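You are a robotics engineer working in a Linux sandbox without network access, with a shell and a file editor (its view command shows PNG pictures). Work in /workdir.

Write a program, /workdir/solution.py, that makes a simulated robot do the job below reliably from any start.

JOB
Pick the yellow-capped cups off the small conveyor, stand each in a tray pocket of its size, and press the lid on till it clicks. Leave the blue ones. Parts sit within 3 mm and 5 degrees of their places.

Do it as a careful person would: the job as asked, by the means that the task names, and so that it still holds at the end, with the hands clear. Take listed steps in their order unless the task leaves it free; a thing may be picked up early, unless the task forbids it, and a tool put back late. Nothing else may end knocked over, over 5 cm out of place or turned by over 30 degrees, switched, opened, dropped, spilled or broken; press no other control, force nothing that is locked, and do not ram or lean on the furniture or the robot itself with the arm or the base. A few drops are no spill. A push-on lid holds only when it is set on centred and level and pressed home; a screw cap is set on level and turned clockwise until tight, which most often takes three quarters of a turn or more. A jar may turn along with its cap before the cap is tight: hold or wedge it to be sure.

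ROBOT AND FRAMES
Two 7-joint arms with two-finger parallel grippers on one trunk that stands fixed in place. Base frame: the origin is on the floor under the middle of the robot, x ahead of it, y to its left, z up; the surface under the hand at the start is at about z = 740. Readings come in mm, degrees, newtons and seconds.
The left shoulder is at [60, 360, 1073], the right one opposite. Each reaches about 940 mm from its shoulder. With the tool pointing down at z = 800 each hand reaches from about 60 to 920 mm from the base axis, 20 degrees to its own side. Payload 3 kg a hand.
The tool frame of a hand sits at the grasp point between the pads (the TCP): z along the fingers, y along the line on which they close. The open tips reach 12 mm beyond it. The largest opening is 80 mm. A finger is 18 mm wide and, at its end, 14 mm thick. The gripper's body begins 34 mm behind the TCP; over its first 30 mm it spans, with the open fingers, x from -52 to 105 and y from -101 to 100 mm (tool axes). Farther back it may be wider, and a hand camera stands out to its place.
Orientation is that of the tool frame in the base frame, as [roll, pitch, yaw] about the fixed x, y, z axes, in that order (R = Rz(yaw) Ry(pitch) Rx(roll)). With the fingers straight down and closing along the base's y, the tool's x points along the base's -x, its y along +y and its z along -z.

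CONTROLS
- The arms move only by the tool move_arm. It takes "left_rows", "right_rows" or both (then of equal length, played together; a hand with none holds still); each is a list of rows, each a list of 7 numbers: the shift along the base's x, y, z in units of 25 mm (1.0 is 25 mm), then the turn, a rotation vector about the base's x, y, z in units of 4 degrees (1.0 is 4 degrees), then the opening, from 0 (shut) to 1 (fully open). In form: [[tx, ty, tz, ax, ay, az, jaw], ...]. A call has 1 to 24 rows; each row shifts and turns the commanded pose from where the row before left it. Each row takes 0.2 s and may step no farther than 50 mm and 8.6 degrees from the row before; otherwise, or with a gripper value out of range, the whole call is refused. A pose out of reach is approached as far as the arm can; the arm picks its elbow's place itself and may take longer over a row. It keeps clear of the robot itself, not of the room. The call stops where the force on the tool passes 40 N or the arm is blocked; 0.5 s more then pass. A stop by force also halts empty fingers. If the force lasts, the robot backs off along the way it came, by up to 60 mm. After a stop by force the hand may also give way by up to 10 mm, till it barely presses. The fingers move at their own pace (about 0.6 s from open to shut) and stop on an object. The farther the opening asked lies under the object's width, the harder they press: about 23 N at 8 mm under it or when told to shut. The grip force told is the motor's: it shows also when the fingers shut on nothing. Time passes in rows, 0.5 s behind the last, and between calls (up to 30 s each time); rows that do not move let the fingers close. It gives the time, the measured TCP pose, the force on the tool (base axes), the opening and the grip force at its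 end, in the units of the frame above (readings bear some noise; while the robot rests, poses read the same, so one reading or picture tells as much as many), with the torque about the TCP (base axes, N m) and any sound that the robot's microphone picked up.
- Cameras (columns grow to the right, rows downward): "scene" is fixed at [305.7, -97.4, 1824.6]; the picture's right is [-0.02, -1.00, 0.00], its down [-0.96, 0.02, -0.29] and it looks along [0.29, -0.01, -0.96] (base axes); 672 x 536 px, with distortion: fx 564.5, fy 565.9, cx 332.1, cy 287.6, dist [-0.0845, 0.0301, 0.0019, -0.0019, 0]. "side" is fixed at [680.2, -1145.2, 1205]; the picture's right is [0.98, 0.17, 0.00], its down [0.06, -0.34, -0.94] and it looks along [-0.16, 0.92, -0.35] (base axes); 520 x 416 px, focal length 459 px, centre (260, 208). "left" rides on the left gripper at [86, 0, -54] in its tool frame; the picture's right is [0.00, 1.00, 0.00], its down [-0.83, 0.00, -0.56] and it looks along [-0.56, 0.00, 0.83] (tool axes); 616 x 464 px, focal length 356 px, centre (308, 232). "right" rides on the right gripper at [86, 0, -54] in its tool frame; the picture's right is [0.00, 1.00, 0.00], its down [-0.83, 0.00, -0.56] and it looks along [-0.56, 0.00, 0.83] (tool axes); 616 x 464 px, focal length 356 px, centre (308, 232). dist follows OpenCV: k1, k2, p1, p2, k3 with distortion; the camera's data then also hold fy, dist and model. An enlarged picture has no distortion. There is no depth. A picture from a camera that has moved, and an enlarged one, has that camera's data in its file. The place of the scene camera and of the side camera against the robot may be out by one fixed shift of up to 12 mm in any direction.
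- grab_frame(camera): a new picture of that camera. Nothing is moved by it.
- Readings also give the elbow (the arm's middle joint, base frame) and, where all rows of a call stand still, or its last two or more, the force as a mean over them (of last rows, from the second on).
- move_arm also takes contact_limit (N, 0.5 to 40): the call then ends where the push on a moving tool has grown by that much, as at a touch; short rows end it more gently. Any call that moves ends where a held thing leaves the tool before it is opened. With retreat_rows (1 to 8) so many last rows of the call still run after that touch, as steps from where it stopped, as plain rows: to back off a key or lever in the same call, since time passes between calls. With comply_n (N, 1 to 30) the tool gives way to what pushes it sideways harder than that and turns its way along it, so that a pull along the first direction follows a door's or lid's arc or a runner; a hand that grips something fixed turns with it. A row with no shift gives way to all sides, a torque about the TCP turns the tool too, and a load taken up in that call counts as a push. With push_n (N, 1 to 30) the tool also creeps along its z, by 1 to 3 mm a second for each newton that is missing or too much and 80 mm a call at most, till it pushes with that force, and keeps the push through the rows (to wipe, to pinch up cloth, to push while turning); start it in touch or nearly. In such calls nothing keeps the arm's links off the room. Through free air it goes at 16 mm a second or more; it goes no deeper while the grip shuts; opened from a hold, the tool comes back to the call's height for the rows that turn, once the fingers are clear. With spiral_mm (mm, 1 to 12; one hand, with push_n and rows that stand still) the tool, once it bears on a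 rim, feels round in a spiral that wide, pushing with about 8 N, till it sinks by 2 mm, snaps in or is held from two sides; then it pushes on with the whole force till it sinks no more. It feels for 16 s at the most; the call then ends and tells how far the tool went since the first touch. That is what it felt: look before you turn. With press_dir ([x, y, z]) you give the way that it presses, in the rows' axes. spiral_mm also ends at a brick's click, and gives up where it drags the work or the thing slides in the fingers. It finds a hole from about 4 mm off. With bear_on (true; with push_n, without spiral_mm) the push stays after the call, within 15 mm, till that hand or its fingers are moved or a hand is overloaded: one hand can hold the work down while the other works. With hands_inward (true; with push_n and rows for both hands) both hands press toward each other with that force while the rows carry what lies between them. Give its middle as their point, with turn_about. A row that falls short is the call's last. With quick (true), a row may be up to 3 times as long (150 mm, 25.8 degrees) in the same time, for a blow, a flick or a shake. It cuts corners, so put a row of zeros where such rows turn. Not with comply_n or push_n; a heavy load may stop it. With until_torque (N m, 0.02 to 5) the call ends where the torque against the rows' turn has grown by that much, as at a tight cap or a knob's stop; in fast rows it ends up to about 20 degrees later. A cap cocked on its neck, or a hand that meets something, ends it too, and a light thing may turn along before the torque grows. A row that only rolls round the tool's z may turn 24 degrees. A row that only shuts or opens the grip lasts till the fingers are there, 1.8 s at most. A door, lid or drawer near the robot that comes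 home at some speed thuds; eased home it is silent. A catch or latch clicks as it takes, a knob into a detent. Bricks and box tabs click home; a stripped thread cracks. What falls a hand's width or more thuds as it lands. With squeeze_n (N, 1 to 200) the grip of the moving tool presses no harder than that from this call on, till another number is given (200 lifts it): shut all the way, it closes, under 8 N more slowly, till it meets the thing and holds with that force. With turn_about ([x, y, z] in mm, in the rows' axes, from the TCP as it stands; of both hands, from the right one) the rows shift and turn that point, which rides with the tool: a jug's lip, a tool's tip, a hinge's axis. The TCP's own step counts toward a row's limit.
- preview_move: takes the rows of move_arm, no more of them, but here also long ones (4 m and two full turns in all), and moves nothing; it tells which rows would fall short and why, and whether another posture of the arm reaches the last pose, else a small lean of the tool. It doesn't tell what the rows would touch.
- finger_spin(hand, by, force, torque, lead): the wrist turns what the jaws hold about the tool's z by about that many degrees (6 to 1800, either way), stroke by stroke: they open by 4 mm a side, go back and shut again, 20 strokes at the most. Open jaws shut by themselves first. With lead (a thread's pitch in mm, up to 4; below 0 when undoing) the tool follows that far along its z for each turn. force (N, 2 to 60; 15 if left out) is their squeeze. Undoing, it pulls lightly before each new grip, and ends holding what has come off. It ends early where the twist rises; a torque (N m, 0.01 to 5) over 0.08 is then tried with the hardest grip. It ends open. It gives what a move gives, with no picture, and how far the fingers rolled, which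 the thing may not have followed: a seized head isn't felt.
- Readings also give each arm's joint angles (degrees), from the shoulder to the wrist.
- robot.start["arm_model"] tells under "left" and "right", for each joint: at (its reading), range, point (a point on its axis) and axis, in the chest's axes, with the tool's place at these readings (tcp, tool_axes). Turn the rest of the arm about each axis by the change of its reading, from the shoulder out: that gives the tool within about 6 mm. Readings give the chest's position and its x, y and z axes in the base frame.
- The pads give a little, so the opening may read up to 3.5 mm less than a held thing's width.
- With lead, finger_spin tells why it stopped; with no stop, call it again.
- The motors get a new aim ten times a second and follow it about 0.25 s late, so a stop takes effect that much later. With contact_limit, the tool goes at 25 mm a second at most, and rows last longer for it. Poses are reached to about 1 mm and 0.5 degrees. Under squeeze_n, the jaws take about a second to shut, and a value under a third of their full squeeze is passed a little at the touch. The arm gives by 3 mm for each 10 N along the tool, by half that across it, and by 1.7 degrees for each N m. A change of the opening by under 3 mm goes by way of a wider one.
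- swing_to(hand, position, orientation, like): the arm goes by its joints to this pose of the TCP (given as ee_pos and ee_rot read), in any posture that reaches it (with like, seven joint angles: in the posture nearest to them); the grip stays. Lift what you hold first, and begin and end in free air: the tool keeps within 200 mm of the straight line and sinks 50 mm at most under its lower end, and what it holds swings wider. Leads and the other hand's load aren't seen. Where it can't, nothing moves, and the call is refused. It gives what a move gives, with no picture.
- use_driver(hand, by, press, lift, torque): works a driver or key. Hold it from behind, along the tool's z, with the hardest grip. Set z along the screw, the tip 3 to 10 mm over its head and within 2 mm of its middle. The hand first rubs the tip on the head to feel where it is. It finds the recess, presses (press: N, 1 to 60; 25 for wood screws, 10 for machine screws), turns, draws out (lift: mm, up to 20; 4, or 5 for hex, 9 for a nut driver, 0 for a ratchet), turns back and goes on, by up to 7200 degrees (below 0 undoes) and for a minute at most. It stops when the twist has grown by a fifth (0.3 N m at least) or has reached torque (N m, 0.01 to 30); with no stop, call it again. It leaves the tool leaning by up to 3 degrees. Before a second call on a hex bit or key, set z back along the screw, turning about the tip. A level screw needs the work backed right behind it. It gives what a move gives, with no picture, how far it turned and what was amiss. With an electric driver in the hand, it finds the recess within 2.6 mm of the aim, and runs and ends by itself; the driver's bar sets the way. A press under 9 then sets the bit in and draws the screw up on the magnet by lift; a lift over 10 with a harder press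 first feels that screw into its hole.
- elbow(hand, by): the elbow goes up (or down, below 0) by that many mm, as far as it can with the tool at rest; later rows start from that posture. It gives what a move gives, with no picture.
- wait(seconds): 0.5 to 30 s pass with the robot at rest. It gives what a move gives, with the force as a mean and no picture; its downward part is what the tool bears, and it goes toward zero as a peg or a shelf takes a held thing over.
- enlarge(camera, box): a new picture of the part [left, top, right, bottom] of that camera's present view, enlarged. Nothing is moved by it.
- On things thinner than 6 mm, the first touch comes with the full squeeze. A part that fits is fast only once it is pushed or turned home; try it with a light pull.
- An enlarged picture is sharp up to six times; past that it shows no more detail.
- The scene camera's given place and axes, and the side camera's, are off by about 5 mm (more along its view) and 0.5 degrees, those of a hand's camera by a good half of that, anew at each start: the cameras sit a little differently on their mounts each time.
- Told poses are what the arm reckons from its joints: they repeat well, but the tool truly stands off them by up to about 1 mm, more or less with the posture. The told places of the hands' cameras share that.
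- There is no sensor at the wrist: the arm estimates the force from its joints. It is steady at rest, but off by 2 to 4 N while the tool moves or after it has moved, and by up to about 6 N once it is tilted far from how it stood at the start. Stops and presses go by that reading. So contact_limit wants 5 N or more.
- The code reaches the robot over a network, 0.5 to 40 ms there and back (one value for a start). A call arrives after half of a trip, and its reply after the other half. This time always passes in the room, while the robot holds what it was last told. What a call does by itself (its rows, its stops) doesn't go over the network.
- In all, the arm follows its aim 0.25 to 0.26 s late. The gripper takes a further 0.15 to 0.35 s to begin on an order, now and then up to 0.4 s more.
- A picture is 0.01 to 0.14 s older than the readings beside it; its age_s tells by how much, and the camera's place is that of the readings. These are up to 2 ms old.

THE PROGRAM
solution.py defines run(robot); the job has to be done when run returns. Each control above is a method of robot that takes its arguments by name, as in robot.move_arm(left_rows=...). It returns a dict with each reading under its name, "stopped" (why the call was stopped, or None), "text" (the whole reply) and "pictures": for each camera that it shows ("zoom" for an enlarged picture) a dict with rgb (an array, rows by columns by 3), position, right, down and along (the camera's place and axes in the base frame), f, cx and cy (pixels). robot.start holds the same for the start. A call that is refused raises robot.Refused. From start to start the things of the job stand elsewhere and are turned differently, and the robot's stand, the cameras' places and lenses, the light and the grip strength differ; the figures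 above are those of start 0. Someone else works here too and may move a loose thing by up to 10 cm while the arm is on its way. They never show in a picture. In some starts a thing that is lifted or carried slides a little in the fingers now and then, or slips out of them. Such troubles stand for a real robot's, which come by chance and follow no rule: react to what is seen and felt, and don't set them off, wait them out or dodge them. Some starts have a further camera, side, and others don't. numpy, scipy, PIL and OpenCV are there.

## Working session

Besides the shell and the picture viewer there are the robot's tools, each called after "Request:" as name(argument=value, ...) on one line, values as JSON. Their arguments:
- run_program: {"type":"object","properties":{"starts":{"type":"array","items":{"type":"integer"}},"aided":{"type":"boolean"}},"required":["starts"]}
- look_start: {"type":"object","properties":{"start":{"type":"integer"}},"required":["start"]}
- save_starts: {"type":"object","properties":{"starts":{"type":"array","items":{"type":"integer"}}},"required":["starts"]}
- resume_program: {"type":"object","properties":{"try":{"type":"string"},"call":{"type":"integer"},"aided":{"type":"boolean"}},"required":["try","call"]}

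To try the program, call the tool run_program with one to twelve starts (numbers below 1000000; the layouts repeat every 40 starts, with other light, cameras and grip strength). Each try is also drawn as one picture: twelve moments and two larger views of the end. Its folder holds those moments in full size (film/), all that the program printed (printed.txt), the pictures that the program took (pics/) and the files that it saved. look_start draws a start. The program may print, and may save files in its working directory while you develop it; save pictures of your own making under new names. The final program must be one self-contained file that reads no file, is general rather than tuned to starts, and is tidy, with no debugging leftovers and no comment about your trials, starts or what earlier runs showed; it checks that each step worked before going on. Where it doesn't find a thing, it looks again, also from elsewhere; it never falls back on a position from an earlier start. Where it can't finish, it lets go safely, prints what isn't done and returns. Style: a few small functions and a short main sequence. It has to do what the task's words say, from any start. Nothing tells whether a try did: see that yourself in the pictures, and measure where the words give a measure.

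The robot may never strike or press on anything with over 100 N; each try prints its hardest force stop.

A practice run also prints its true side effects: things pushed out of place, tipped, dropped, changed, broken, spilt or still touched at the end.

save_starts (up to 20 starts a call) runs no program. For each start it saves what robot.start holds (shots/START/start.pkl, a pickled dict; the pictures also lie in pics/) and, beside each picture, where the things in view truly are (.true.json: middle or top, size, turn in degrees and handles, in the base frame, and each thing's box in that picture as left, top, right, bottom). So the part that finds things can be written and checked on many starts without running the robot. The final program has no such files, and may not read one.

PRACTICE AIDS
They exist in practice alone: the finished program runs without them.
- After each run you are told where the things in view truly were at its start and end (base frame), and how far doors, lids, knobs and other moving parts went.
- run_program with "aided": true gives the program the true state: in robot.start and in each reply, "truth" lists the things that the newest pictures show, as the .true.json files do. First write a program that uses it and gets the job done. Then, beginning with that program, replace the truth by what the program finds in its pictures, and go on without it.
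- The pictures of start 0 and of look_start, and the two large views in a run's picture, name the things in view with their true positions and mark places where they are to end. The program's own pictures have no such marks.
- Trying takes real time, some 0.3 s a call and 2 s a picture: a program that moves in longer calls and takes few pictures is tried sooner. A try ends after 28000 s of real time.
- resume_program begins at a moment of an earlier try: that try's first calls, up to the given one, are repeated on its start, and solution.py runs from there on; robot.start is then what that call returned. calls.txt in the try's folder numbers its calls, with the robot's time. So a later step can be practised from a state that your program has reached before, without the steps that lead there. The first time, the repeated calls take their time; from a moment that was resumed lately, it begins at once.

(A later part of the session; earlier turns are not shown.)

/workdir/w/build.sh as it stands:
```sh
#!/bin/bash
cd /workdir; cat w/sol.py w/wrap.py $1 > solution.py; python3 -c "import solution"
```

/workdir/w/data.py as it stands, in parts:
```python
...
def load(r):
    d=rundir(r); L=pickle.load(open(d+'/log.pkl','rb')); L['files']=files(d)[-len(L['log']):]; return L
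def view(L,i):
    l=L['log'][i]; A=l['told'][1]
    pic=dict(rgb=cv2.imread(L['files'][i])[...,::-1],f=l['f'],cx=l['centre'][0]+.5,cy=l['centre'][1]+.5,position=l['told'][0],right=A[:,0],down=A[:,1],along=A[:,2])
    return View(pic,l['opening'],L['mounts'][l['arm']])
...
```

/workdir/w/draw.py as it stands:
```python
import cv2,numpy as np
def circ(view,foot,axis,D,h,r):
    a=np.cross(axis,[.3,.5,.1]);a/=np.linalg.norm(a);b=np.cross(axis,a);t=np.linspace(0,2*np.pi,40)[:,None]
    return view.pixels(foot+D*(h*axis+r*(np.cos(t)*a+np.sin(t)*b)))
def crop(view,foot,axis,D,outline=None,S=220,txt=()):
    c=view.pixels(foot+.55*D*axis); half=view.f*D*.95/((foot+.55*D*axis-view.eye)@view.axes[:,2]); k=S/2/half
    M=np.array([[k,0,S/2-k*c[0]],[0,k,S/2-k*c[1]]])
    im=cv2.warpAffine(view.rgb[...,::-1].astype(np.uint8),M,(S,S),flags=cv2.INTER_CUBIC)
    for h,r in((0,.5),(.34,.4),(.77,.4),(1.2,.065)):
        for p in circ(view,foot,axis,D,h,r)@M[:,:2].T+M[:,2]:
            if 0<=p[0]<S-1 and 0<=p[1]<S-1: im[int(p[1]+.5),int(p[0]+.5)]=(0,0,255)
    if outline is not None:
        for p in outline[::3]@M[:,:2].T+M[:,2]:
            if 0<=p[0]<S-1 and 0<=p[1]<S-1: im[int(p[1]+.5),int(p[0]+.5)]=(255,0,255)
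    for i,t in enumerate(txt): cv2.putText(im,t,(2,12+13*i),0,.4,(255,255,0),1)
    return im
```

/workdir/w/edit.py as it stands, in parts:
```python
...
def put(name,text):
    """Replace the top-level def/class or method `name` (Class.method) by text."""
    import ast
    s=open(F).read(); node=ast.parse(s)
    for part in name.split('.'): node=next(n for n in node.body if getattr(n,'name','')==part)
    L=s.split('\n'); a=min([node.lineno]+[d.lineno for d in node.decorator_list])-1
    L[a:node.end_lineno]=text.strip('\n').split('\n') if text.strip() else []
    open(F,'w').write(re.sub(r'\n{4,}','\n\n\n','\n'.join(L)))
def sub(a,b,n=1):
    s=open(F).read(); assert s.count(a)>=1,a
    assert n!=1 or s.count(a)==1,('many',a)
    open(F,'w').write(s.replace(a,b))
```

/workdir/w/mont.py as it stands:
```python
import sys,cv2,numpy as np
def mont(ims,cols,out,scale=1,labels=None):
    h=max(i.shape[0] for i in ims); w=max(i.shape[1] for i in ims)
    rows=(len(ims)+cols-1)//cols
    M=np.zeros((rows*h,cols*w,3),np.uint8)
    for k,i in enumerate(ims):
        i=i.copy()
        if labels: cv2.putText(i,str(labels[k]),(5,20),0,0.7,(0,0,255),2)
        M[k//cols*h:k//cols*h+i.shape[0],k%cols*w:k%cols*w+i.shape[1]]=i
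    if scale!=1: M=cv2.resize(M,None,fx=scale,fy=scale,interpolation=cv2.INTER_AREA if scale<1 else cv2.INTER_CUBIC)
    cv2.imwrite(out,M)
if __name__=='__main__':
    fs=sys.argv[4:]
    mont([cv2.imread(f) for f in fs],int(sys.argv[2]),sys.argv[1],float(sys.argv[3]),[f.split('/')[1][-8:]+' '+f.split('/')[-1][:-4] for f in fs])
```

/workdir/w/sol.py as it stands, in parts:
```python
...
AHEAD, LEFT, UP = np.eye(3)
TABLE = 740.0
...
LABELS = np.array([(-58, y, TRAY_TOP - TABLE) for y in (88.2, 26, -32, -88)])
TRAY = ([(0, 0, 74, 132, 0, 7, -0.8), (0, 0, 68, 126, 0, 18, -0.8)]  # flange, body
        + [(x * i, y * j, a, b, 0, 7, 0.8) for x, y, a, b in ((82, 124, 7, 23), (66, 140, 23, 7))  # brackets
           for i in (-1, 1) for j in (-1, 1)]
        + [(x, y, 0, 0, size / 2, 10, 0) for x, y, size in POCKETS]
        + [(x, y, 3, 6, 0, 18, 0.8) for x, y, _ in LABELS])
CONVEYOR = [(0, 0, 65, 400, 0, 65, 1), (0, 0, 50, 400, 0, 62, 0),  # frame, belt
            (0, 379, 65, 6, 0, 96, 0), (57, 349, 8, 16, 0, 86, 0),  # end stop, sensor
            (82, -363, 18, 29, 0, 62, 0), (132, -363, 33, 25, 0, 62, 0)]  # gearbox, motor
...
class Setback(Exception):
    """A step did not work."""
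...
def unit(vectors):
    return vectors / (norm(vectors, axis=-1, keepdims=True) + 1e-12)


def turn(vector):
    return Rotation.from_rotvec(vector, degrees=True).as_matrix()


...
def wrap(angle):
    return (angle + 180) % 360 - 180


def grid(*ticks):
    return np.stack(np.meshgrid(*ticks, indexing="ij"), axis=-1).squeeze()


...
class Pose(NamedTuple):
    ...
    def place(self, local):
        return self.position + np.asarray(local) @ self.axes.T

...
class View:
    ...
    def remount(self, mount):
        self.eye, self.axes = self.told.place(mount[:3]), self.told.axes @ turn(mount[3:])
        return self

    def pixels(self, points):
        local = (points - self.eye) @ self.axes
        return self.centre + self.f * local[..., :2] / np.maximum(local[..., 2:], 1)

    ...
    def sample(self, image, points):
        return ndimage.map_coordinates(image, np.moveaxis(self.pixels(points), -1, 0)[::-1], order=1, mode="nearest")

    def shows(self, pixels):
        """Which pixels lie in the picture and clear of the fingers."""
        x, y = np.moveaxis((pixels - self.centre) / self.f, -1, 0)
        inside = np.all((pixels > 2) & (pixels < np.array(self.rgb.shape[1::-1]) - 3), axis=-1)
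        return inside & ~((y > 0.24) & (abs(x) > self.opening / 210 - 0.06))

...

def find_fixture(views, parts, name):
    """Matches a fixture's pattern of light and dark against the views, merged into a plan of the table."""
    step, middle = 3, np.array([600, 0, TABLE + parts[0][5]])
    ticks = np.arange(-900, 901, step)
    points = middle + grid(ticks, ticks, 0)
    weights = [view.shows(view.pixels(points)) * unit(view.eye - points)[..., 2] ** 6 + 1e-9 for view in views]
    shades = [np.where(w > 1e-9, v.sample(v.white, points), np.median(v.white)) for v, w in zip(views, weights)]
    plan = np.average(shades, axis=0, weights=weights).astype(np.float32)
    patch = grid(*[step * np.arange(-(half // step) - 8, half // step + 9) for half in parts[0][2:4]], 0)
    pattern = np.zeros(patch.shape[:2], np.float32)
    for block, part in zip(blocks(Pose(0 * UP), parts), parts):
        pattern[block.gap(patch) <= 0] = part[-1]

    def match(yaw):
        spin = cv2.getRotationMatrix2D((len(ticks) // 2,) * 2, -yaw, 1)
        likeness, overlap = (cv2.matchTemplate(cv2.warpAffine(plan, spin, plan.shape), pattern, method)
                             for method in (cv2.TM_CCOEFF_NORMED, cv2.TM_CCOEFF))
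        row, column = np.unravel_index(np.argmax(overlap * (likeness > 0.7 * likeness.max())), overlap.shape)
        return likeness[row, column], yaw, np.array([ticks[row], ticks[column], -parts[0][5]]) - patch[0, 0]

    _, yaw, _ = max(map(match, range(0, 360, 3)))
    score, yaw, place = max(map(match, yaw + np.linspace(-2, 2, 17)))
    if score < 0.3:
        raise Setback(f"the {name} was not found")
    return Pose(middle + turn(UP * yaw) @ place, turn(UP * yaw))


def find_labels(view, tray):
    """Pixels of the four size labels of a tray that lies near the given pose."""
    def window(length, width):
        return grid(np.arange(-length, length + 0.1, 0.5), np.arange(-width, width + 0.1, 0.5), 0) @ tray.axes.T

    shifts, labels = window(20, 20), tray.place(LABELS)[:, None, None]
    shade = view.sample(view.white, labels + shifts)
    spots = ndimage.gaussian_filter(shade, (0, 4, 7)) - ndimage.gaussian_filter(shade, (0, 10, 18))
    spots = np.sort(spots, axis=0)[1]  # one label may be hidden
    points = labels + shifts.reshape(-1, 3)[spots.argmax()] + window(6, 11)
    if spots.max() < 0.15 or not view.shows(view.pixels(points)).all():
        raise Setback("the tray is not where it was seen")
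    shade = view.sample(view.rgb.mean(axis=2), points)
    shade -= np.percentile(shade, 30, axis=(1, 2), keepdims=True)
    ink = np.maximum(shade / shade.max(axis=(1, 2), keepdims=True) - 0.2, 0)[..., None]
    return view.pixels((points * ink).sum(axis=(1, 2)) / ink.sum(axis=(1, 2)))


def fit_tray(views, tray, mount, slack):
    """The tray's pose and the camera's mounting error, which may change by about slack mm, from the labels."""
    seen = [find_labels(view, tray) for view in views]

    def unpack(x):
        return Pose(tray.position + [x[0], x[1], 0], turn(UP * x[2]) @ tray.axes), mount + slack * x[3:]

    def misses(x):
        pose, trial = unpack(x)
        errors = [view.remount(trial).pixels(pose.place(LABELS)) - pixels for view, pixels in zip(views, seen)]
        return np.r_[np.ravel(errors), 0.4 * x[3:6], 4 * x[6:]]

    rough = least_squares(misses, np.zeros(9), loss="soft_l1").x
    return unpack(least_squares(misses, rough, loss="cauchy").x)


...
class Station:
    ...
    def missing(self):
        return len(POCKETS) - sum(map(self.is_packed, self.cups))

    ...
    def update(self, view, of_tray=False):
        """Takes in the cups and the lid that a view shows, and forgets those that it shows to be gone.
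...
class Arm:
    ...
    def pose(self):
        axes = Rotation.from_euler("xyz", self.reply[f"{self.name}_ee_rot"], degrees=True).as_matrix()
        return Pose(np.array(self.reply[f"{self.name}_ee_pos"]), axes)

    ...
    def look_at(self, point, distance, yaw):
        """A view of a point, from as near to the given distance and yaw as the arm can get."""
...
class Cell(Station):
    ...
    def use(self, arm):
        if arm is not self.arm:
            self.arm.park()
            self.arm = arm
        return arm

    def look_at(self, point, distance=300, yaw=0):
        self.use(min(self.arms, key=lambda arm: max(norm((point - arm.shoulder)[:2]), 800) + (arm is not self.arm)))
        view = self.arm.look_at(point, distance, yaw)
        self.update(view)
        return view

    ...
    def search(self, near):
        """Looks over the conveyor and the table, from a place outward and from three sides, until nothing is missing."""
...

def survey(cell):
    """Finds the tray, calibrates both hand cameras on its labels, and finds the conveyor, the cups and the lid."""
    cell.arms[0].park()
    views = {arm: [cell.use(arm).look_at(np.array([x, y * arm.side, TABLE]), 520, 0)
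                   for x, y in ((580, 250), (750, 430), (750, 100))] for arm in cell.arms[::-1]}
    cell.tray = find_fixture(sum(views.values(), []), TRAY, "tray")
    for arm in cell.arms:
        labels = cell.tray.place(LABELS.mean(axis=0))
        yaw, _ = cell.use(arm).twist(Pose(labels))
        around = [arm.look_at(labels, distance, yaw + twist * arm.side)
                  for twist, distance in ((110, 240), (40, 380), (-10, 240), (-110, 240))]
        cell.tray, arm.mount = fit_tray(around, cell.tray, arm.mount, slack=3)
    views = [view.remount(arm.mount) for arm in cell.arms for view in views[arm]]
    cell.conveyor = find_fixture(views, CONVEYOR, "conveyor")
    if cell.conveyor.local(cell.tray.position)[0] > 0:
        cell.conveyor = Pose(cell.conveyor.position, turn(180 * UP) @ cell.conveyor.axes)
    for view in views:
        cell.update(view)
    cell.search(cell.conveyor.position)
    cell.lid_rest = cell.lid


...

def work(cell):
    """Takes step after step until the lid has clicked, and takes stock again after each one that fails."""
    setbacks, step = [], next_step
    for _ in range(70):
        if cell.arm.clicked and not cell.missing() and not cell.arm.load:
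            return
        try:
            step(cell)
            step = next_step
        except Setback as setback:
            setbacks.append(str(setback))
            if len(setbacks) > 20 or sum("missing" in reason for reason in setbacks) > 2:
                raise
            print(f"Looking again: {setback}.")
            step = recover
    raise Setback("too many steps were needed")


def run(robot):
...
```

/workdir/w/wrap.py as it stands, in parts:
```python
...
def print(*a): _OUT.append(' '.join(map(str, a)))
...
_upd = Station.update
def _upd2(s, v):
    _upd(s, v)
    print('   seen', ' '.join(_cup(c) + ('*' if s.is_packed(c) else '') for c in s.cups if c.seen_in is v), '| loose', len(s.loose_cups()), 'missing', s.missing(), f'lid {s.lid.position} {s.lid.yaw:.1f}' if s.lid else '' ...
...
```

```bash
cd /workdir; sed -n 370,666p w/sol.py
```

```text
    def all_found(self):
        return self.lid is not None and len(self.loose_cups()) >= self.missing()

    def lid_covers_tray(self):
        return self.lid is not None and any(blocks(self.lid, LID)[0].gap(place) < 35 for place, _ in self.pockets())

    def clutter(self, without=None):
        """Blocks round the lid and the cups."""
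        found = blocks(self.lid, LID) if self.lid else []
        for cup, (height, radius) in product(self.cups, CUP):
            if cup is not without:
                top = cup.at(height) + UP * (radius * cup.size * norm(cup.axis[:2]) + 2)
                found.append(Block(Pose(top), (0, 0), radius * cup.size))
        return found

    def obstacles(self, without=None):
        """Blocks round everything; the table comes first."""
        fixtures = blocks(self.tray, TRAY[:10]) + blocks(self.conveyor, CONVEYOR + LEAFLET)
        return [Block(self.tray, (0, 0), 1000)] + fixtures + self.clutter(without)

    def supports(self, tilt):
        """The surfaces that a cup can rest on, as (block, lowest level, highest level)."""
        frame, _, _, _, gearbox, _ = blocks(self.conveyor, CONVEYOR)
        found = [(frame, BELT, RAIL), (gearbox, BELT, RAIL)]
        if self.lid and not self.lid_covers_tray():
            lid = blocks(self.lid, LID)[0]
            found.append((lid, lid.top.position[2], lid.top.position[2]))
        found += [(Block(Pose(place), (0, 0), size / 2 - 10), POCKET_FLOOR, POCKET_FLOOR) for place, size in self.pockets()]
        found.append((blocks(self.tray, TRAY)[1], POCKET_FLOOR if tilt > 6 else TRAY_TOP, TRAY_TOP))
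        return found + [(Block(self.tray, (89, 147), 0), TABLE, TABLE + 7), (Block(self.tray, (0, 0), 1000), TABLE, TABLE)]

    def on_leaflet(self, point):
        x, y, _ = self.conveyor.local(point)
        return x > 70 and abs(y) < x + 200

    def read_cup(self, view, outline, colour):
        """The cup with this outline, if one of the three sizes fits a surface along the line of sight."""
        if view.shows(outline).mean() < 0.9:
            return None
        axis, sight, misfit = fit_cup(view, outline, colour)
        tilt = np.degrees(np.arccos(axis[2]))
        for block, low, high in self.supports(tilt) if misfit < 0.3 else ():
            least, most = (view.eye[2] - np.array([high, low])) / (rest_height(tilt) - sight[2])
            size = min(SIZES, key=lambda size: abs(np.clip(size, least, most) / size - 1))
            scale = np.clip(size, least, most)
            middle = view.eye + scale * sight
            if abs(scale / size - 1) < 0.09 and block.gap(middle * [1, 1, 0]) <= 0 and not self.on_leaflet(middle):
                return Cup(colour, size, middle, axis if tilt > 4 else UP, view)
        return None

    def read_lid(self, view, outline):
        """The lid's pose, if this outline is that of its handle: level if that fits, else as it leans."""
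        if not view.shows(outline).all():
            return None
        planes = view.tangent_planes(outline)
        axes, sight, misfit = fit_handle(planes, turn(np.outer(np.arange(0, 180, 0.25), UP)))
        to_table = (TABLE + HANDLE_HEIGHT - view.eye[2]) / sight[2]
        if misfit < norm(sight) / 500 and abs(to_table - 1) < 0.01 + norm(sight) / 8000:
            sight *= to_table
        elif norm(sight) < 350:
            leans = turn(grid(range(-30, 31, 2), range(-30, 31, 2), range(-20, 21)).reshape(-1, 3))
            axes, sight, misfit = fit_handle(planes, axes @ leans)
        lid = Pose(view.eye + sight - HANDLE_HEIGHT * axes[:, 2], axes)
        lowest = lid.place(grid((-129, 129), (-71, 71), 0))[..., 2].min()
        plausible = misfit < norm(sight) / 500 and -15 < lowest - TABLE < 65 and not self.on_leaflet(view.eye + sight)
        return lid if plausible else None

    def update(self, view, of_tray=False):
        """Takes in the cups and the lid that a view shows, and forgets those that it shows to be gone.

        Only a view of the whole tray can tell that a packed cup has left its place.
        """
        outlines = {colour: view.outlines(colour) for colour in view.masks}
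        if self.lid and view.lacks(self.lid.place(HANDLE_HEIGHT * UP), 25, outlines["blue"]):
            self.lid = None
        for outline in outlines["blue"]:
            self.lid = self.read_lid(view, outline) or self.lid
        cups = [cup for colour in outlines for outline in outlines[colour]
                if (cup := self.read_cup(view, outline, colour))]
        for old in self.cups:
            new = next((cup for cup in cups if norm(cup.middle - old.middle) < 20), None)
            if self.is_packed(old) and (not of_tray or new and norm(new.middle - old.middle) < 6):
                cups = [cup for cup in cups if cup is not new] + [old]
            elif new:
                new.tried = old.tried
            elif not view.lacks(old.middle, 0.55 * old.size, outlines[old.colour]):
                cups.append(old)
        self.cups = cups


# ---------------------------------------------------------------- moving

class Arm:
    def __init__(self, robot, name, side):
        self.robot, self.name, self.side, self.reply = robot, name, side, robot.start
        self.shoulder = np.array([60, 360 * side, 1073])
        self.jaw, self.mount, self.clicked = 80, np.zeros(6), False
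        self.load = None  # the Hold of a cup, or the Pose at which the held lid can be put back

    @property
    def pose(self):
        axes = Rotation.from_euler("xyz", self.reply[f"{self.name}_ee_rot"], degrees=True).as_matrix()
        return Pose(np.array(self.reply[f"{self.name}_ee_pos"]), axes)

    @property
    def opening(self):
        return self.reply[f"{self.name}_opening"]

    def twist(self, pose):
        """The yaw at the middle of the wrist's range for this pose, and the hand's turn away from it."""
        middle = bearing(pose.position - self.shoulder) - 45 * self.side
        _, _, z, w = Rotation.from_matrix(pose.axes @ hand_axes(0)).as_quat()
        return middle, wrap(2 * bearing([w, z]) - middle)

    def strain(self, pose):
        """A cost that grows toward the limits of the arm and is infinite beyond them."""
        wrist = pose.local(self.shoulder) + 207 * UP
        stretch, twist = np.hypot(norm(wrist[:2]) - 88, wrist[2]), abs(self.twist(pose)[1])
        if stretch > 705 or twist > 135 or pose.axes[2, 2] > -0.55:
            return np.inf
        return 0.5 * max(stretch - 680, 0) + 0.2 * max(twist - 100, 0)

    def rows(self, start, goal, most=np.inf):
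        """Rows for a straight move that turns the wrist the way its range allows."""
        shift, yaw = goal.position - start.position, sum(self.twist(goal)) - sum(self.twist(start))
        rest = turn_vector((turn(UP * yaw) @ start.axes).T @ goal.axes)
        count = min(int(max(norm(shift) / 40, (abs(yaw) + norm(rest)) / 8)) + 1, most)
        way = [turn(UP * yaw * k) @ start.axes @ turn(rest * k) for k in np.linspace(0, 1, count + 1)]
        return [np.r_[shift / count / 25, turn_vector(b @ a.T) / 4, self.jaw / 80].tolist()
                for a, b in zip(way, way[1:])]

    def reaches(self, pose):
        rows = self.rows(self.pose, pose.raised_to(TRAVEL), 18) + self.rows(pose.raised_to(TRAVEL), pose, 6)
        return "would fall short" not in self.robot.preview_move(**{f"{self.name}_rows": rows})["text"]

    def send(self, rows, **options):
        """Plays the rows; returns why they were stopped, if they were."""
        for first in range(0, len(rows), 24):
            self.reply = self.robot.move_arm(**{f"{self.name}_rows": rows[first:first + 24]}, **options)
            self.clicked |= any(sound in str(self.reply.get("heard")) for sound in ("snap", "click"))
            if self.load and (self.opening < 3 or "left the tool" in str(self.reply["stopped"])):
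                self.load = None
                raise Setback("what the hand held has slipped out")
            if self.reply["stopped"]:
                break
        return self.reply["stopped"]

    def move(self, *way, **options):
        return self.send([row for leg in zip((self.pose, *way), way) for row in self.rows(*leg)], **options)

    def feel(self, *way):
        """Moves slowly and stops at a touch."""
        return self.move(*way, contact_limit=8)

    def stay(self, rows, **options):
        return self.send([[0] * 6 + [self.jaw / 80]] * rows, **options)

    def set_jaw(self, opening):
        self.jaw = min(opening, 80)
        self.stay(1)

    def rise(self, height=TRAVEL):
        if self.pose.position[2] < height - 3:
            self.move(self.pose.raised_to(height))

    def let_go(self):
        self.load = None
        self.set_jaw(self.opening + 11)
        self.rise()

    def travel(self, goal, height=TRAVEL):
        """Goes to a pose by way of a height that clears everything on the table."""
        way = [pose.raised_to(height) for pose in (self.pose, goal) if pose.position[2] < height - 3]
        stopped = self.move(*way, goal)
        if not stopped and norm(self.pose.position - goal.position) > 3:
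            stopped = self.move(goal)
        if stopped or norm(self.pose.position - goal.position) > 30:
            raise Setback(f"the {self.name} arm did not get where it was sent")

    def park(self):
        self.travel(Pose(self.shoulder + [270, 260 * self.side, -40], hand_axes(0)))

    def look(self):
        return View(self.robot.grab_frame(camera=self.name)["pictures"][self.name], self.opening, self.mount)

    def look_at(self, point, distance, yaw):
        """A view of a point, from as near to the given distance and yaw as the arm can get."""
        middle, twist = self.twist(Pose(point, hand_axes(yaw)))
        axes = hand_axes(middle + np.clip(twist, -125, 125))
        offset = point - axes @ (CAMERA + distance * CAMERA_AXIS) - self.shoulder
        offset[:2] *= min(1, 760 / norm(offset[:2]))
        self.rise()
        self.jaw = 80
        self.travel(Pose(self.shoulder + offset, axes).raised_to(TRAVEL))
        return self.look()


class Cell(Station):
    """The station and the two arms, of which one works while the other is parked."""

    def __init__(self, robot):
        super().__init__()
        self.arms = [Arm(robot, "left", 1), Arm(robot, "right", -1)]
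        self.arm = self.arms[1]

    def use(self, arm):
        if arm is not self.arm:
            self.arm.park()
            self.arm = arm
        return arm

    def look_at(self, point, distance=300, yaw=0):
        self.use(min(self.arms, key=lambda arm: max(norm((point - arm.shoulder)[:2]), 800) + (arm is not self.arm)))
        view = self.arm.look_at(point, distance, yaw)
        self.update(view)
        return view

    def inspect_tray(self):
        """Measures the tray and what stands in it with the working hand, from another side if need be."""
        for side in (0, 35, -35):
            view = self.arm.look_at(self.tray.place([10, 0, 18]), 250 + 2 * abs(side), self.tray.yaw + side)
            try:
                guess = find_fixture([view], TRAY, "tray") if side else self.tray
                self.tray, _ = fit_tray([view], guess, self.arm.mount, slack=0)
                return self.update(view, of_tray=True)
            except Setback:
                self.update(view)
        raise Setback("the tray could not be measured")

    def search(self, near):
        """Looks over the conveyor and the table, from a place outward and from three sides, until nothing is missing."""
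        places = self.conveyor.place(grid((10, -170, -340), range(-500, 501, 200), 30).reshape(-1, 3))
        places = [np.r_[near[:2], TABLE + 30]] + sorted(places, key=lambda place: norm(place - near))
        for group in (places[:5], places[5:]):
            for side, place in product((0, 70, -70), group):
                if self.all_found() or self.lid_covers_tray():
                    return
                self.look_at(place, 300, self.conveyor.yaw + side)


# ---------------------------------------------------------------- planning

def gripper_points(opening):
    """Points on the fingers, the body, the camera and the wrist, in the tool frame."""
    y, across = opening / 2, range(0, 103, 17)
    parts = [((-9, 0, 9), (y, y + 7, y + 14.5), (12, -9)), ((-9, 0, 9), (y + 20,), (-17,)),
             ((-9, 0, 9), (y + 26,), (-26,)), ((-19, -6, 6, 19), across, (-35,)), ((-27, 27), across, (-55, -100)),
             ((-52, -40), (0, 15), (-48, -85)), ((76, 93, 111), (0, 15), (-53, -87)),
             ((-45, 45), (0, 30), (-100, -135)), ((-122, 0, 122), (0, 60), (-170, -245))]
    points = np.array([point for part in parts for point in product(*part)])
    return np.vstack([points, points * [1, -1, 1]])


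def rank(arm, poses, opening, obstacles, leeway=3):
    """The poses that are within reach and touch nothing, as (cost, pose), the roomiest and easiest first.

    A pose is raised by up to the leeway where the hand would graze something.
    """
    poses = [pose for pose in poses if arm.strain(pose) < np.inf]
    if not poses:
        return []
    shape = gripper_points(opening)
    points = np.array([pose.place(shape) for pose in poses])
    beside, above = np.stack([block.offsets(points) for block in obstacles if block.gap(points[:, 0]).min() < 220], axis=1)
    lifts = np.where(beside < 1.5, 1.5 - above, 0).max(axis=(0, 2), initial=0)
    gaps = np.maximum(beside, above + lifts[:, None]).min(axis=2)
    costs = 0.3 * (np.maximum(10 - gaps, 0) ** 2).sum(axis=0) + 4 * lifts
    costs += [arm.strain(pose) + norm(turn_vector(pose.axes.T @ arm.pose.axes)) / 30 for pose in poses]
    return [(costs[k], poses[k].shifted(lifts[k] * UP)) for k in np.argsort(costs) if lifts[k] <= leeway]


def jaw_for(size):
    return 0.8 * size + 11


def grasps(arm, cup, lean, obstacles):
    """Ranked poses that close across the cap, leaning against the cup's axis, and unlike the last ones tried."""
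    point = cup.at(max(0.62, (20 if cup.tilt > 45 else 21.5 + min(abs(lean) / 8, 3)) / cup.size))
    upright = turn(UP * bearing(cup.axis)) @ turn(LEFT * cup.tilt)
    poses = [Pose(point, upright @ hand_axes(yaw, lean)) for yaw in range(0, 360, 10)]
    ranked = rank(arm, poses, jaw_for(cup.size), obstacles, leeway=7 if cup.tilt > 45 else 4)
    return sorted(((cost + 100 * sum(abs(pose.axes[:, 1] @ way) > 0.93 for way in cup.tried), pose)
                   for cost, pose in ranked), key=lambda choice: choice[0])


def releases(arm, hold, places, lean, obstacles):
    """Ranked poses with the given lean that bring the held cup down on one of the places."""
    height = hold.size * rest_height(abs(hold.lean - lean))
    turns = [hand_axes(yaw, lean) for yaw in range(0, 360, 15)]
    poses = [Pose(place + height * UP - axes @ hold.middle, axes) for place in places for axes in turns]
    return rank(arm, poses, jaw_for(hold.size), obstacles)


def into_pocket(cell, arm, hold, without=None):
    """Ranked poses that stand the held cup in a free pocket of its size."""
    free = [place for place, size in cell.pockets()
```

```bash
cd /workdir; cat w/data.py w/t2.py w/pics.py w/edit.py; ls runs/011_start6 runs/011_start6/pics
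```

```text
import sys,glob,pickle,cv2,numpy as np
sys.path.insert(0,'/workdir/w')
import sol
from sol import *
from pics import files
from mont import mont
from draw import crop
np.set_printoptions(precision=2,suppress=True,linewidth=200)
def rundir(r): return glob.glob('/workdir/runs/%03d_start%s'%(int(str(r).split('.')[0]),(str(r)+'.*').split('.')[1]))[0]
def load(r):
    d=rundir(r); L=pickle.load(open(d+'/log.pkl','rb')); L['files']=files(d)[-len(L['log']):]; return L
def view(L,i):
    l=L['log'][i]; A=l['told'][1]
    pic=dict(rgb=cv2.imread(L['files'][i])[...,::-1],f=l['f'],cx=l['centre'][0]+.5,cy=l['centre'][1]+.5,position=l['told'][0],right=A[:,0],down=A[:,1],along=A[:,2])
    return View(pic,l['opening'],L['mounts'][l['arm']])
def station(L):
    s=Station(); s.tray=Pose(*L['tray']); s.conveyor=Pose(*L['conveyor']); return s
def samples(runs,skip=1):
    for r in runs:
        L=load(r)
        for i,l in list(enumerate(L['log']))[::skip]:
            if l['opening']<38 or not l['truth']: continue
            v=view(L,i)
            for col in('yellow','blue'):
                for o in v.outlines(col):
                    T=[t for t in l['truth'] if col+'-capped' in t['name'] and norm(v.pixels(np.array(t['centre']))-o.mean(0))<.25*np.ptp(o,axis=0).max()]
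                    if len(T)==1: yield r,i,l['tag'],v,col,o,T[0]
from data import *
for r in sys.argv[1:]:
    L=load(r); V=[view(L,i) for i in range(4)]
    c=find_fixture(V,CONVEYOR,''); t=find_fixture(V,TRAY,''); print(r,c.position-L['tray'][0],c.yaw,t.position-L['tray'][0],t.yaw)
import sys,glob,cv2,pickle,os
sys.path.insert(0,'/workdir/w')
from mont import mont
def files(run):
    return sorted([f for f in glob.glob(run+'/pics/*.png') if not os.path.basename(f).startswith('000_')],key=lambda f:int(os.path.basename(f).split('_')[0]))
if __name__=='__main__':
    run=glob.glob('/workdir/runs/'+sys.argv[1]+'*')[0]; F=files(run); idx=[int(a) for a in sys.argv[4:]]
    mont([cv2.imread(F[i]) for i in idx],int(sys.argv[2]),'/workdir/w/m1.png',float(sys.argv[3]),idx)
import re
F='/workdir/w/sol.py'
def put(name,text):
    """Replace the top-level def/class or method `name` (Class.method) by text."""
    import ast
    s=open(F).read(); node=ast.parse(s)
    for part in name.split('.'): node=next(n for n in node.body if getattr(n,'name','')==part)
    L=s.split('\n'); a=min([node.lineno]+[d.lineno for d in node.decorator_list])-1
    L[a:node.end_lineno]=text.strip('\n').split('\n') if text.strip() else []
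    open(F,'w').write(re.sub(r'\n{4,}','\n\n\n','\n'.join(L)))
def sub(a,b,n=1):
    s=open(F).read(); assert s.count(a)>=1,a
    assert n!=1 or s.count(a)==1,('many',a)
    open(F,'w').write(s.replace(a,b))
runs/011_start6:
calls.txt
film
film.png
log.pkl
log.txt
pics
printed.txt
solution.py

runs/011_start6/pics:
000_left.json
000_left.png
000_right.json
000_right.png
000_scene.json
000_scene.png
000_side.json
000_side.png
004_right.json
004_right.png
006_right.json
006_right.png
009_right.json
009_right.png
013_left.json
013_left.png
015_left.json
015_left.png
018_left.json
018_left.png
021_left.json
021_left.png
023_left.json
023_left.png
025_left.json
025_left.png
028_left.json
028_left.png
```

```bash
cd /workdir; sed -n 318,372p w/sol.py; sed -i 's/^def _upd2(s, v):/def _upd2(s, v, **k):/; s/^    _upd(s, v)$/    _upd(s, v, **k)/' w/wrap.py
cat > w/t3.py <<'EOF'
from data import *
def plan_of(views,parts):
    step, middle = 3, np.array([600, 0, TABLE + parts[0][5]])
    ticks = np.arange(-900, 901, step)
    points = middle + grid(ticks, ticks, 0)
    weights = [view.shows(view.pixels(points)) * unit(view.eye - points)[..., 2] ** 6 + 1e-9 for view in views]
    shades = [np.where(w > 1e-9, v.sample(v.white, points), np.median(v.white)) for v, w in zip(views, weights)]
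    return np.average(shades, axis=0, weights=weights).astype(np.float32)
ims=[]
for r in sys.argv[1:]:
    L=load(r); V=[view(L,i) for i in range(6)]
    p=plan_of(V,TRAY); ims.append(cv2.cvtColor(np.uint8(np.clip((p-2.7)/2.9*255,0,255))[::-1,::-1].copy(),cv2.COLOR_GRAY2BGR))
mont(ims,2,'/workdir/w/m1.png',1,list(range(len(ims))))
EOF
cd w; export OMP_NUM_THREADS=1; python3 t3.py 11.6 11.7 11.8 11.19
```

```text
        axis, weight = axes[best], 1 / np.hypot(1, miss[best] / 0.008)
    return axis, feet[best] + CAP_MIDDLE * axis, misfit[best]


def fit_handle(planes, choices):
    """Among the choices, the axes of the lid's handle that touches the planes; its middle from the eye; its misfit."""
    reach = abs(planes @ choices) @ (HANDLE - HANDLE_ROUNDING) + HANDLE_ROUNDING
    middles = -reach @ np.linalg.pinv(planes).T
    misfit = (middles @ planes.T + reach).std(axis=1)
    return choices[misfit.argmin()], middles[misfit.argmin()], misfit.min()


def measure_hold(view, hand, hold):
    """How the cup sits in the fingers now, from the rims of its skirt and cap."""
    r, g, b = cv2.split(cv2.GaussianBlur(view.rgb, (0, 0), 0.8) / 100)
    yellow = np.maximum(np.minimum(r, g) - b, 0)
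    rims = ((b, 0.0, 0.505, 5, 115), (yellow, 0.32, 0.39, 4, 60), (yellow, 0.78, 0.39, 100, 135))
    best = np.r_[hold.middle, hold.lean]
    for span, count, gap in ((10, 21, 1.2), (2, 11, 0.6), (0.7, 7, 0.4)):
        ticks = np.linspace(-span, span, count)
        trials = best + grid(ticks, [-0.4, 0, 0.4], ticks, 3 * ticks).reshape(-1, 4)
        score = 0
        for image, height, radius, first, last in rims:
            ring = turn(np.outer(np.outer([1, -1], np.linspace(first, last, 8)), UP)) @ -AHEAD
            rim = hold.size * (radius * ring + (height - CAP_MIDDLE) * UP)
            inner, outer = (view.sample(image, hand.place(trials[:, None, :3] + (rim + side * gap * ring)
                                                          @ turn(np.outer(180 - trials[:, 3], LEFT))))
                            for side in (-1, 1))
            score += np.log(np.maximum(inner - outer, 0).mean(axis=1) + 0.1)
        best = trials[score.argmax()]
    return Hold(hold.size, best[:3] * [1, 0, 1], best[3])


class Station:
    """What has been seen of the tray, the conveyor, the lid and the cups."""

    def __init__(self):
        self.tray = self.conveyor = self.lid = self.lid_rest = None
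        self.cups = []

    def pockets(self):
        return [(self.tray.place([x, y, POCKET_FLOOR - TABLE]), size) for x, y, size in POCKETS]

    def is_packed(self, cup):
        return cup.colour == "yellow" and cup.tilt < 6.5 and any(
            size == cup.size and norm((cup.middle - place)[:2]) < 4 for place, size in self.pockets())

    def missing(self):
        return len(POCKETS) - sum(map(self.is_packed, self.cups))

    def loose_cups(self):
        return [cup for cup in self.cups if cup.colour == "yellow" and not self.is_packed(cup)]

    def all_found(self):
        return self.lid is not None and len(self.loose_cups()) >= self.missing()
```

View /workdir/w/m1.png

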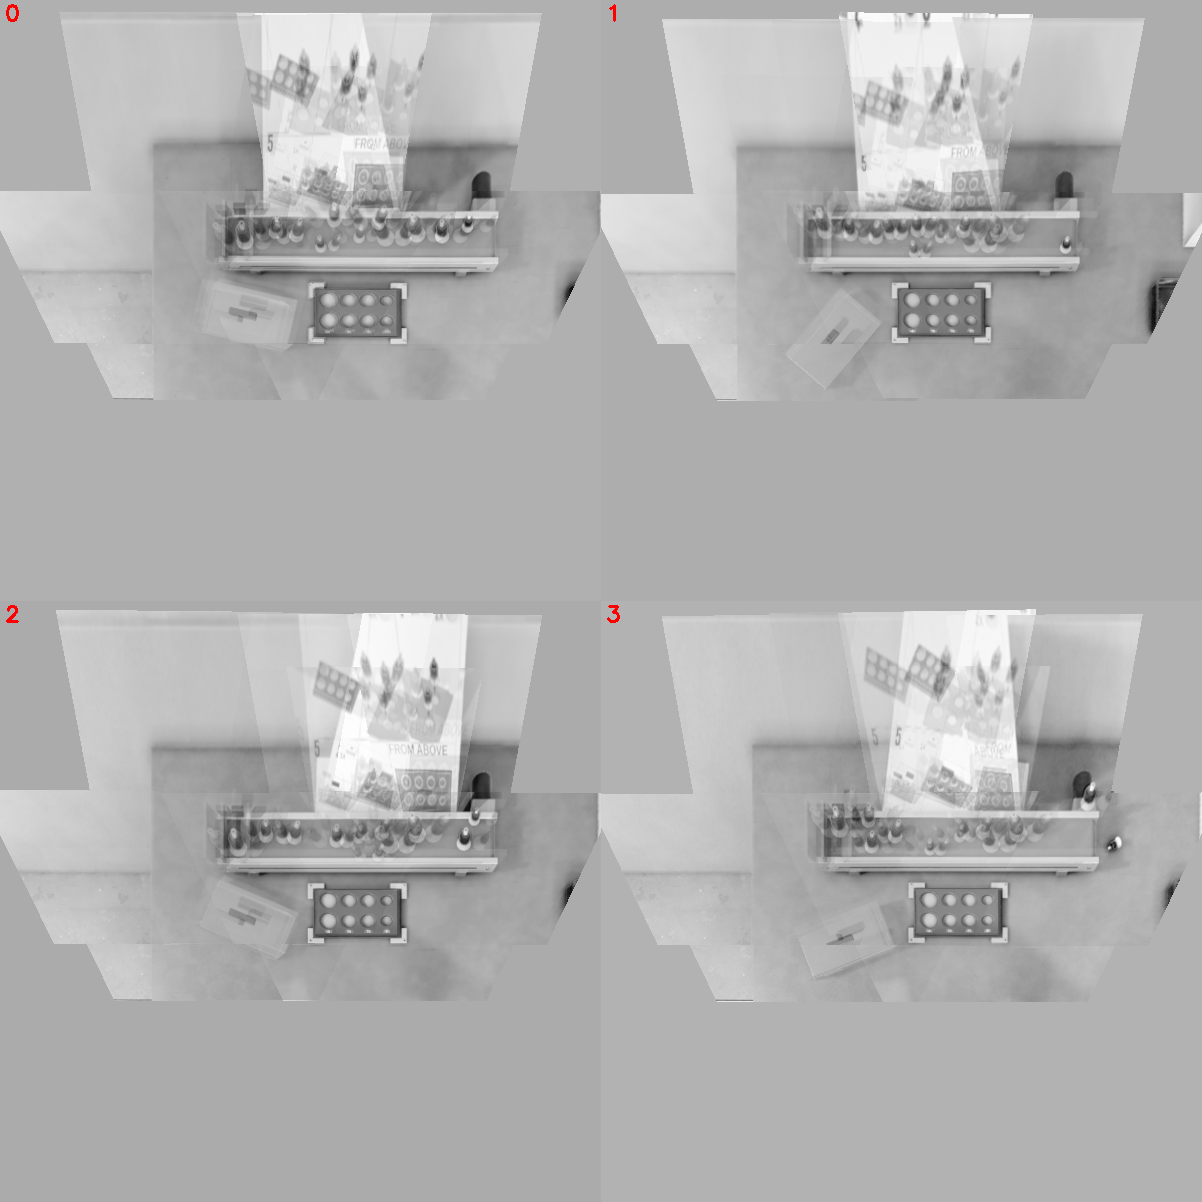

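```bash
cd /workdir/w; export OMP_NUM_THREADS=1; python3 - <<'EOF'
from edit import *
sub("""        row, column = np.unravel_index(np.argmax(overlap * (likeness""","""        likeness *= overlap > 0.1 * pattern.size * pattern.var()  # blank areas match nothing
        row, column = np.unravel_index(np.argmax(overlap * (likeness""")
EOF
cat > t2.py <<'EOF'
from data import *
import inspect
src=inspect.getsource(sol.find_fixture).replace("    _, yaw, _ = max(map(match, range(0, 360, 3)))","    R=sorted(map(match, range(0, 360, 3)),key=lambda r:-r[0]); yaw=R[0][1]; P=lambda r:middle+turn(UP*r[1])@r[2]; print('   ',name,round(R[0][0],2),'turned',[(round(r[0],2),r[1]) for r in R if abs(wrap(r[1]-yaw))>20][0],'else',[(round(r[0],2),P(r)) for r in R if norm(P(r)-P(R[0]))>100][:1])")
exec(src,sol.__dict__)
for r in sys.argv[1:]:
    L=load(r); V=[view(L,i) for i in range(6 if int(r.split('.')[0])>10 else 4)]
    c=sol.find_fixture(V,CONVEYOR,'conv'); t=sol.find_fixture(V,TRAY,'tray'); print(r,c.position-L['tray'][0],c.yaw,t.position-L['tray'][0],t.yaw)
EOF
python3 t2.py 11.6 11.7 11.8 11.19; grep -v "^  #.* t[0-9]* [lr] [0-9]*  \[" ../runs/011_start19/log.txt | cut -c1-260 | head -60
```

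```text
    conv 0.47 turned (np.float32(0.44), 180) else [(np.float32(0.26), array([ 743.09, -380.03,  740.  ]))]
    tray 0.7 turned (np.float32(0.55), 180) else [(np.float32(0.45), array([1000.27, -387.48,  740.  ]))]
11.6 [148.8  904.19   0.  ] -0.25 [-31.19 907.98   0.  ] -0.25
    conv 0.57 turned (np.float32(0.54), 180) else [(np.float32(0.29), array([ 746.73, -277.7 ,  740.  ]))]
    tray 0.72 turned (np.float32(0.58), 180) else [(np.float32(0.44), array([ 967.49, -432.63,  740.  ]))]
11.7 [175.97  -3.01   0.  ] 0.25 [-1.04 -0.79  0.  ] 0.25
    conv 0.53 turned (np.float32(0.52), 180) else [(np.float32(0.18), array([ 987.21, -521.98,  740.  ]))]
    tray 0.71 turned (np.float32(0.57), 180) else [(np.float32(0.43), array([1000.78, -549.73,  740.  ]))]
11.8 [177.26  -1.09   0.  ] -0.25 [ 0.26 -0.32  0.  ] -0.25
    conv 0.46 turned (np.float32(0.45), 180) else [(np.float32(0.14), array([1098.48, -397.46,  740.  ]))]
    tray 0.69 turned (np.float32(0.55), 180) else [(np.float32(0.46), array([1000.16, -511.67,  740.  ]))]
11.19 [177.27  -0.51   0.  ] 0.25 [ 0.27 -1.28  0.  ] 0.25
  #3 PIC 0 survey
  #5 PIC 1 survey
  #7 PIC 2 survey
  #10 PIC 3 survey
  #12 PIC 4 survey
  #14 PIC 5 survey
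FIND_FIXTURE [ 569.3 -170.9  740. ] -0.25 (3.1s)
  #16 PIC 6 survey
  #18 PIC 7 survey
  #20 PIC 8 survey
  #22 PIC 9 survey
FIT_TRAY [ 566.4 -168.8  740. ] 0.07 [0.77, -5.03, 2.62, -0.34, -0.21, -0.01] (0.1s)
  #26 PIC 10 survey
  #28 PIC 11 survey
  #30 PIC 12 survey
  #32 PIC 13 survey
FIT_TRAY [ 566.7 -169.9  740. ] 0.00 [-0.13, -1.5, -4.17, -0.1, -0.14, -0.07] (0.1s)
FIND_FIXTURE [ 744.7 -170.4  740. ] 0.25 (3.2s)
   seen y36(793,97,823) y44(766,174,830) | loose 2 missing 8 lid [474.6 170.  740. ] 111.5
   seen y36(786,101,826)/6 y44(767,176,830) y36(722,94,826) | loose 3 missing 8 lid [474.6 170.  740. ] 111.5
   seen y36(790,99,823) y44(767,173,830) y36(758,-224,826) y36(725,91,823) y28(714,-87,819)/7 b36(752,30,822) b28(749,-166,818) | loose 5 missing 8 lid [474.6 170.  740. ] 111.5
   seen y36(757,-224,824)/7 y44(725,-289,830)/6 b44(756,-359,828)/5 b28(748,-164,818)/4 | loose 6 missing 8 lid [474.6 170.  740. ] 111.5
   seen y36(833,-540,827)/6 y36(759,-226,824)/8 y44(731,-290,827) y28(765,-634,753)/108 y28(711,-93,823)/11 b44(759,-360,827)/4 b28(749,-165,818)/6 | loose 8 missing 8 lid [474.6 170.  740. ] 111.5
   seen y36(789,99,826) y44(766,171,833)/8 y36(761,-225,824)/6 y44(731,-289,829) y36(725,91,824) y28(715,-87,820)/11 b44(760,-361,827) b36(753,31,823)/4 b28(751,-165,818)/5 | loose 8 missing 8 lid [474.6 170.  740. ] 111.5
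PLAN_GRASP y28(765,-634,753)/108 right yaw 115 lean 110 [true small ye d=[ 3.1 -0.5  0.1] tilt 97 yaw -121.0] (0.6s)
  #36 PIC 14 look_closely
   seen y28(762,-633,752)/96 | loose 8 missing 8 lid [474.6 170.  740. ] 111.5
PLAN_GRASP y28(762,-633,752)/96 right yaw 121 lean 95 [true small ye d=[ 0.  -0.1  0.2] tilt 97 yaw -121.0] (0.5s)
  #40 t74 r 4 {'contact_limit': 8} [759.3, -629.2, 758.5] [-170.1, -0.6, -58.4] F [-2.0, 0.0, 3.1] op 33.8  
  #45 t87 r 4 {'contact_limit': 8} [405.1, -285.6, 758.3] [180.0, -2.1, -60.1] F [-0.9, 0.9, 1.6] op 20.9 stopped in row 4 (right hand): the force on the tool changed by as much as was asked; the  
  #49 PIC 15 put_down
   seen y28(406,-291,752)/97 | loose 8 missing 8 lid [474.6 170.  740. ] 111.5
  #51 PIC 16 inspect_tray
FIT_TRAY [ 567.5 -169.9  740. ] 0.01  (0.0s)
Traceback (most recent call last):
  File "solution.py", line 1011, in run
    try: _run(_Robot(robot))
         ~~~~^^^^^^^^^^^^^^^
  File "solution.py", line 933, in run
    work(cell)
    ~~~~^^^^^^
  File "solution.py", line 918, in work
    step(cell)
    ~~~~^^^^^^
  File "solution.py", line 883, in next_step
    return pack_cup(cell)
  File "solution.py", line 825, in pack_cup
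    cell.inspect_tray()
    ~~~~~~~~~~~~~~~~~^^
  File "solution.py", line 595, in inspect_tray
    return self.update(view, of_tray=True)
           ~~~~~~~~~~~^^^^^^^^^^^^^^^^^^^^
TypeError: _upd2() got an unexpected keyword argument 'of_tray'

END t 95.5 calls 51 pics 17
```

```bash
cd /workdir/w; export OMP_NUM_THREADS=1; python3 - <<'EOF'
from edit import *
sub("def find_fixture(views, parts, name):","def find_fixture(views, parts, name, yaws=range(0, 360, 3)):")
sub("max(map(match, range(0, 360, 3)))","max(map(match, yaws))")
sub("""        raise Setback("the tray is not where it was seen")
    shade = view.sample(view.rgb.mean""","""        return None
    shade = view.sample(view.rgb.mean""")
sub('''"""Pixels of the four size labels of a tray that lies near the given pose."""''','''"""Pixels of the four size labels of a tray that lies near the given pose, if the view shows them."""''')
sub("""    seen = [find_labels(view, tray) for view in views]
""","""    seen = {view: pixels for view in views if (pixels := find_labels(view, tray)) is not None}
    if len(seen) < 0.7 * len(views):
        raise Setback("the tray's labels are missing from the view")
""")
sub("for view, pixels in zip(views, seen)]","for view, pixels in seen.items()]")
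sub('f"the {name} was not found"','f"the {name} is missing"')
put('survey','''
def survey(cell):
    """Finds the tray, calibrates both hand cameras on its labels, and finds the conveyor, the cups and the lid."""
    slant = (0, 15, -15)[len(cell.setbacks) % 3]  # each new attempt looks from elsewhere
    cell.use(cell.arms[0])
    views = {arm: [cell.use(arm).look_at(np.array([x, y * arm.side, TABLE]), 520, slant)
                   for x, y in ((580, 250), (750, 430), (750, 100))] for arm in cell.arms[::-1]}
    cell.tray = find_fixture(sum(views.values(), []), TRAY, "tray")
    for arm in cell.arms:
        labels = cell.tray.place(LABELS.mean(axis=0))
        yaw, _ = cell.use(arm).twist(Pose(labels))
        around = [arm.look_at(labels, distance, yaw + slant + twist * arm.side)
                  for twist, distance in ((110, 240), (40, 380), (-10, 240), (-110, 240))]
        cell.tray, arm.mount = fit_tray(around, cell.tray, arm.mount, slack=3)
    views = [view.remount(arm.mount) for arm in cell.arms for view in views[arm]]
    cell.conveyor = find_fixture(views, CONVEYOR, "conveyor", cell.tray.yaw + np.arange(-90, 90, 3))
    for view in views:
        cell.update(view)
    cell.search(cell.conveyor.position)
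    cell.lid_rest = cell.lid
''')
sub("""        self.arm = self.arms[1]
""","""        self.arm, self.setbacks = self.arms[0], []
""")
put('work','''
def work(cell):
    """Takes step after step until the lid has clicked, and takes stock again after each one that fails."""
    step = survey
    for _ in range(70):
        if cell.arm.clicked and not cell.missing() and not cell.arm.load:
            return
        try:
            step(cell)
            step = next_step
        except Setback as setback:
            cell.setbacks.append(str(setback))
            if len(cell.setbacks) > 20 or sum("missing" in reason for reason in cell.setbacks) > 2:
                raise
            print(f"Looking again: {setback}.")
            step = recover if cell.conveyor else survey
    raise Setback("too many steps were needed")
''')
EOF
./build.sh; python3 - <<'EOF'
import pickle,glob
for f in sorted(glob.glob('/workdir/shots/*/start.pkl'),key=lambda f:int(f.split('/')[-2])):
    s=pickle.load(open(f,'rb')); print(f.split('/')[-2],s['left_ee_pos'],s['right_ee_pos'])
EOF
```

```text
0 [476.6, 190.6, 1071.2] [340.0, -673.0, 1059.2]
1 [549.5, 268.4, 998.1] [559.5, -185.1, 1050.5]
2 [626.5, 234.4, 1014.6] [549.7, -233.0, 1093.2]
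3 [601.9, 243.6, 1003.3] [570.2, -255.9, 1006.6]
4 [595.2, 296.3, 994.9] [503.8, -274.1, 1075.1]
5 [573.2, 224.5, 1021.1] [598.4, -325.2, 1026.4]
6 [529.5, 272.7, 1032.1] [546.5, -195.3, 1067.6]
7 [525.9, 262.9, 994.9] [529.7, -223.9, 1087.5]
8 [600.6, 196.5, 1016.4] [541.9, -199.4, 1051.8]
9 [603.1, 279.7, 1030.5] [592.8, -232.7, 1060.9]
10 [620.9, 322.0, 1050.2] [371.9, -641.7, 1013.8]
11 [519.8, 173.9, 1016.6] [344.9, -668.5, 1062.9]
12 [554.7, 139.1, 1058.3] [553.7, -340.4, 1059.3]
13 [636.7, 203.8, 998.6] [561.8, -287.9, 1091.6]
14 [485.9, 247.5, 1064.0] [613.8, -219.1, 989.9]
15 [636.0, 226.2, 994.9] [541.6, -327.6, 1059.7]
16 [540.9, 130.8, 1049.3] [561.3, -332.9, 1089.1]
17 [560.9, 198.9, 1079.4] [621.0, -197.2, 1010.5]
18 [525.6, 229.5, 1003.5] [591.3, -302.8, 983.0]
19 [525.7, 155.6, 1011.2] [507.5, -258.3, 1081.3]
20 [590.2, 102.7, 1045.9] [483.0, -369.7, 998.2]
21 [558.5, 385.5, 1038.6] [595.3, -209.0, 1043.3]
22 [619.9, 243.1, 1048.8] [542.5, -215.0, 1087.5]
23 [540.3, 157.6, 1051.5] [515.4, -373.9, 1085.5]
24 [492.9, 238.1, 1004.2] [376.0, -636.5, 1008.6]
25 [549.8, 349.5, 986.4] [602.5, -120.9, 1005.5]
26 [608.3, 319.3, 998.8] [586.9, -297.8, 986.6]
27 [570.6, 238.1, 1001.2] [348.4, -665.0, 1071.8]
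28 [582.0, 123.2, 1082.5] [520.2, -294.7, 1019.2]
29 [616.4, 185.4, 1053.3] [360.8, -653.1, 1013.2]
```

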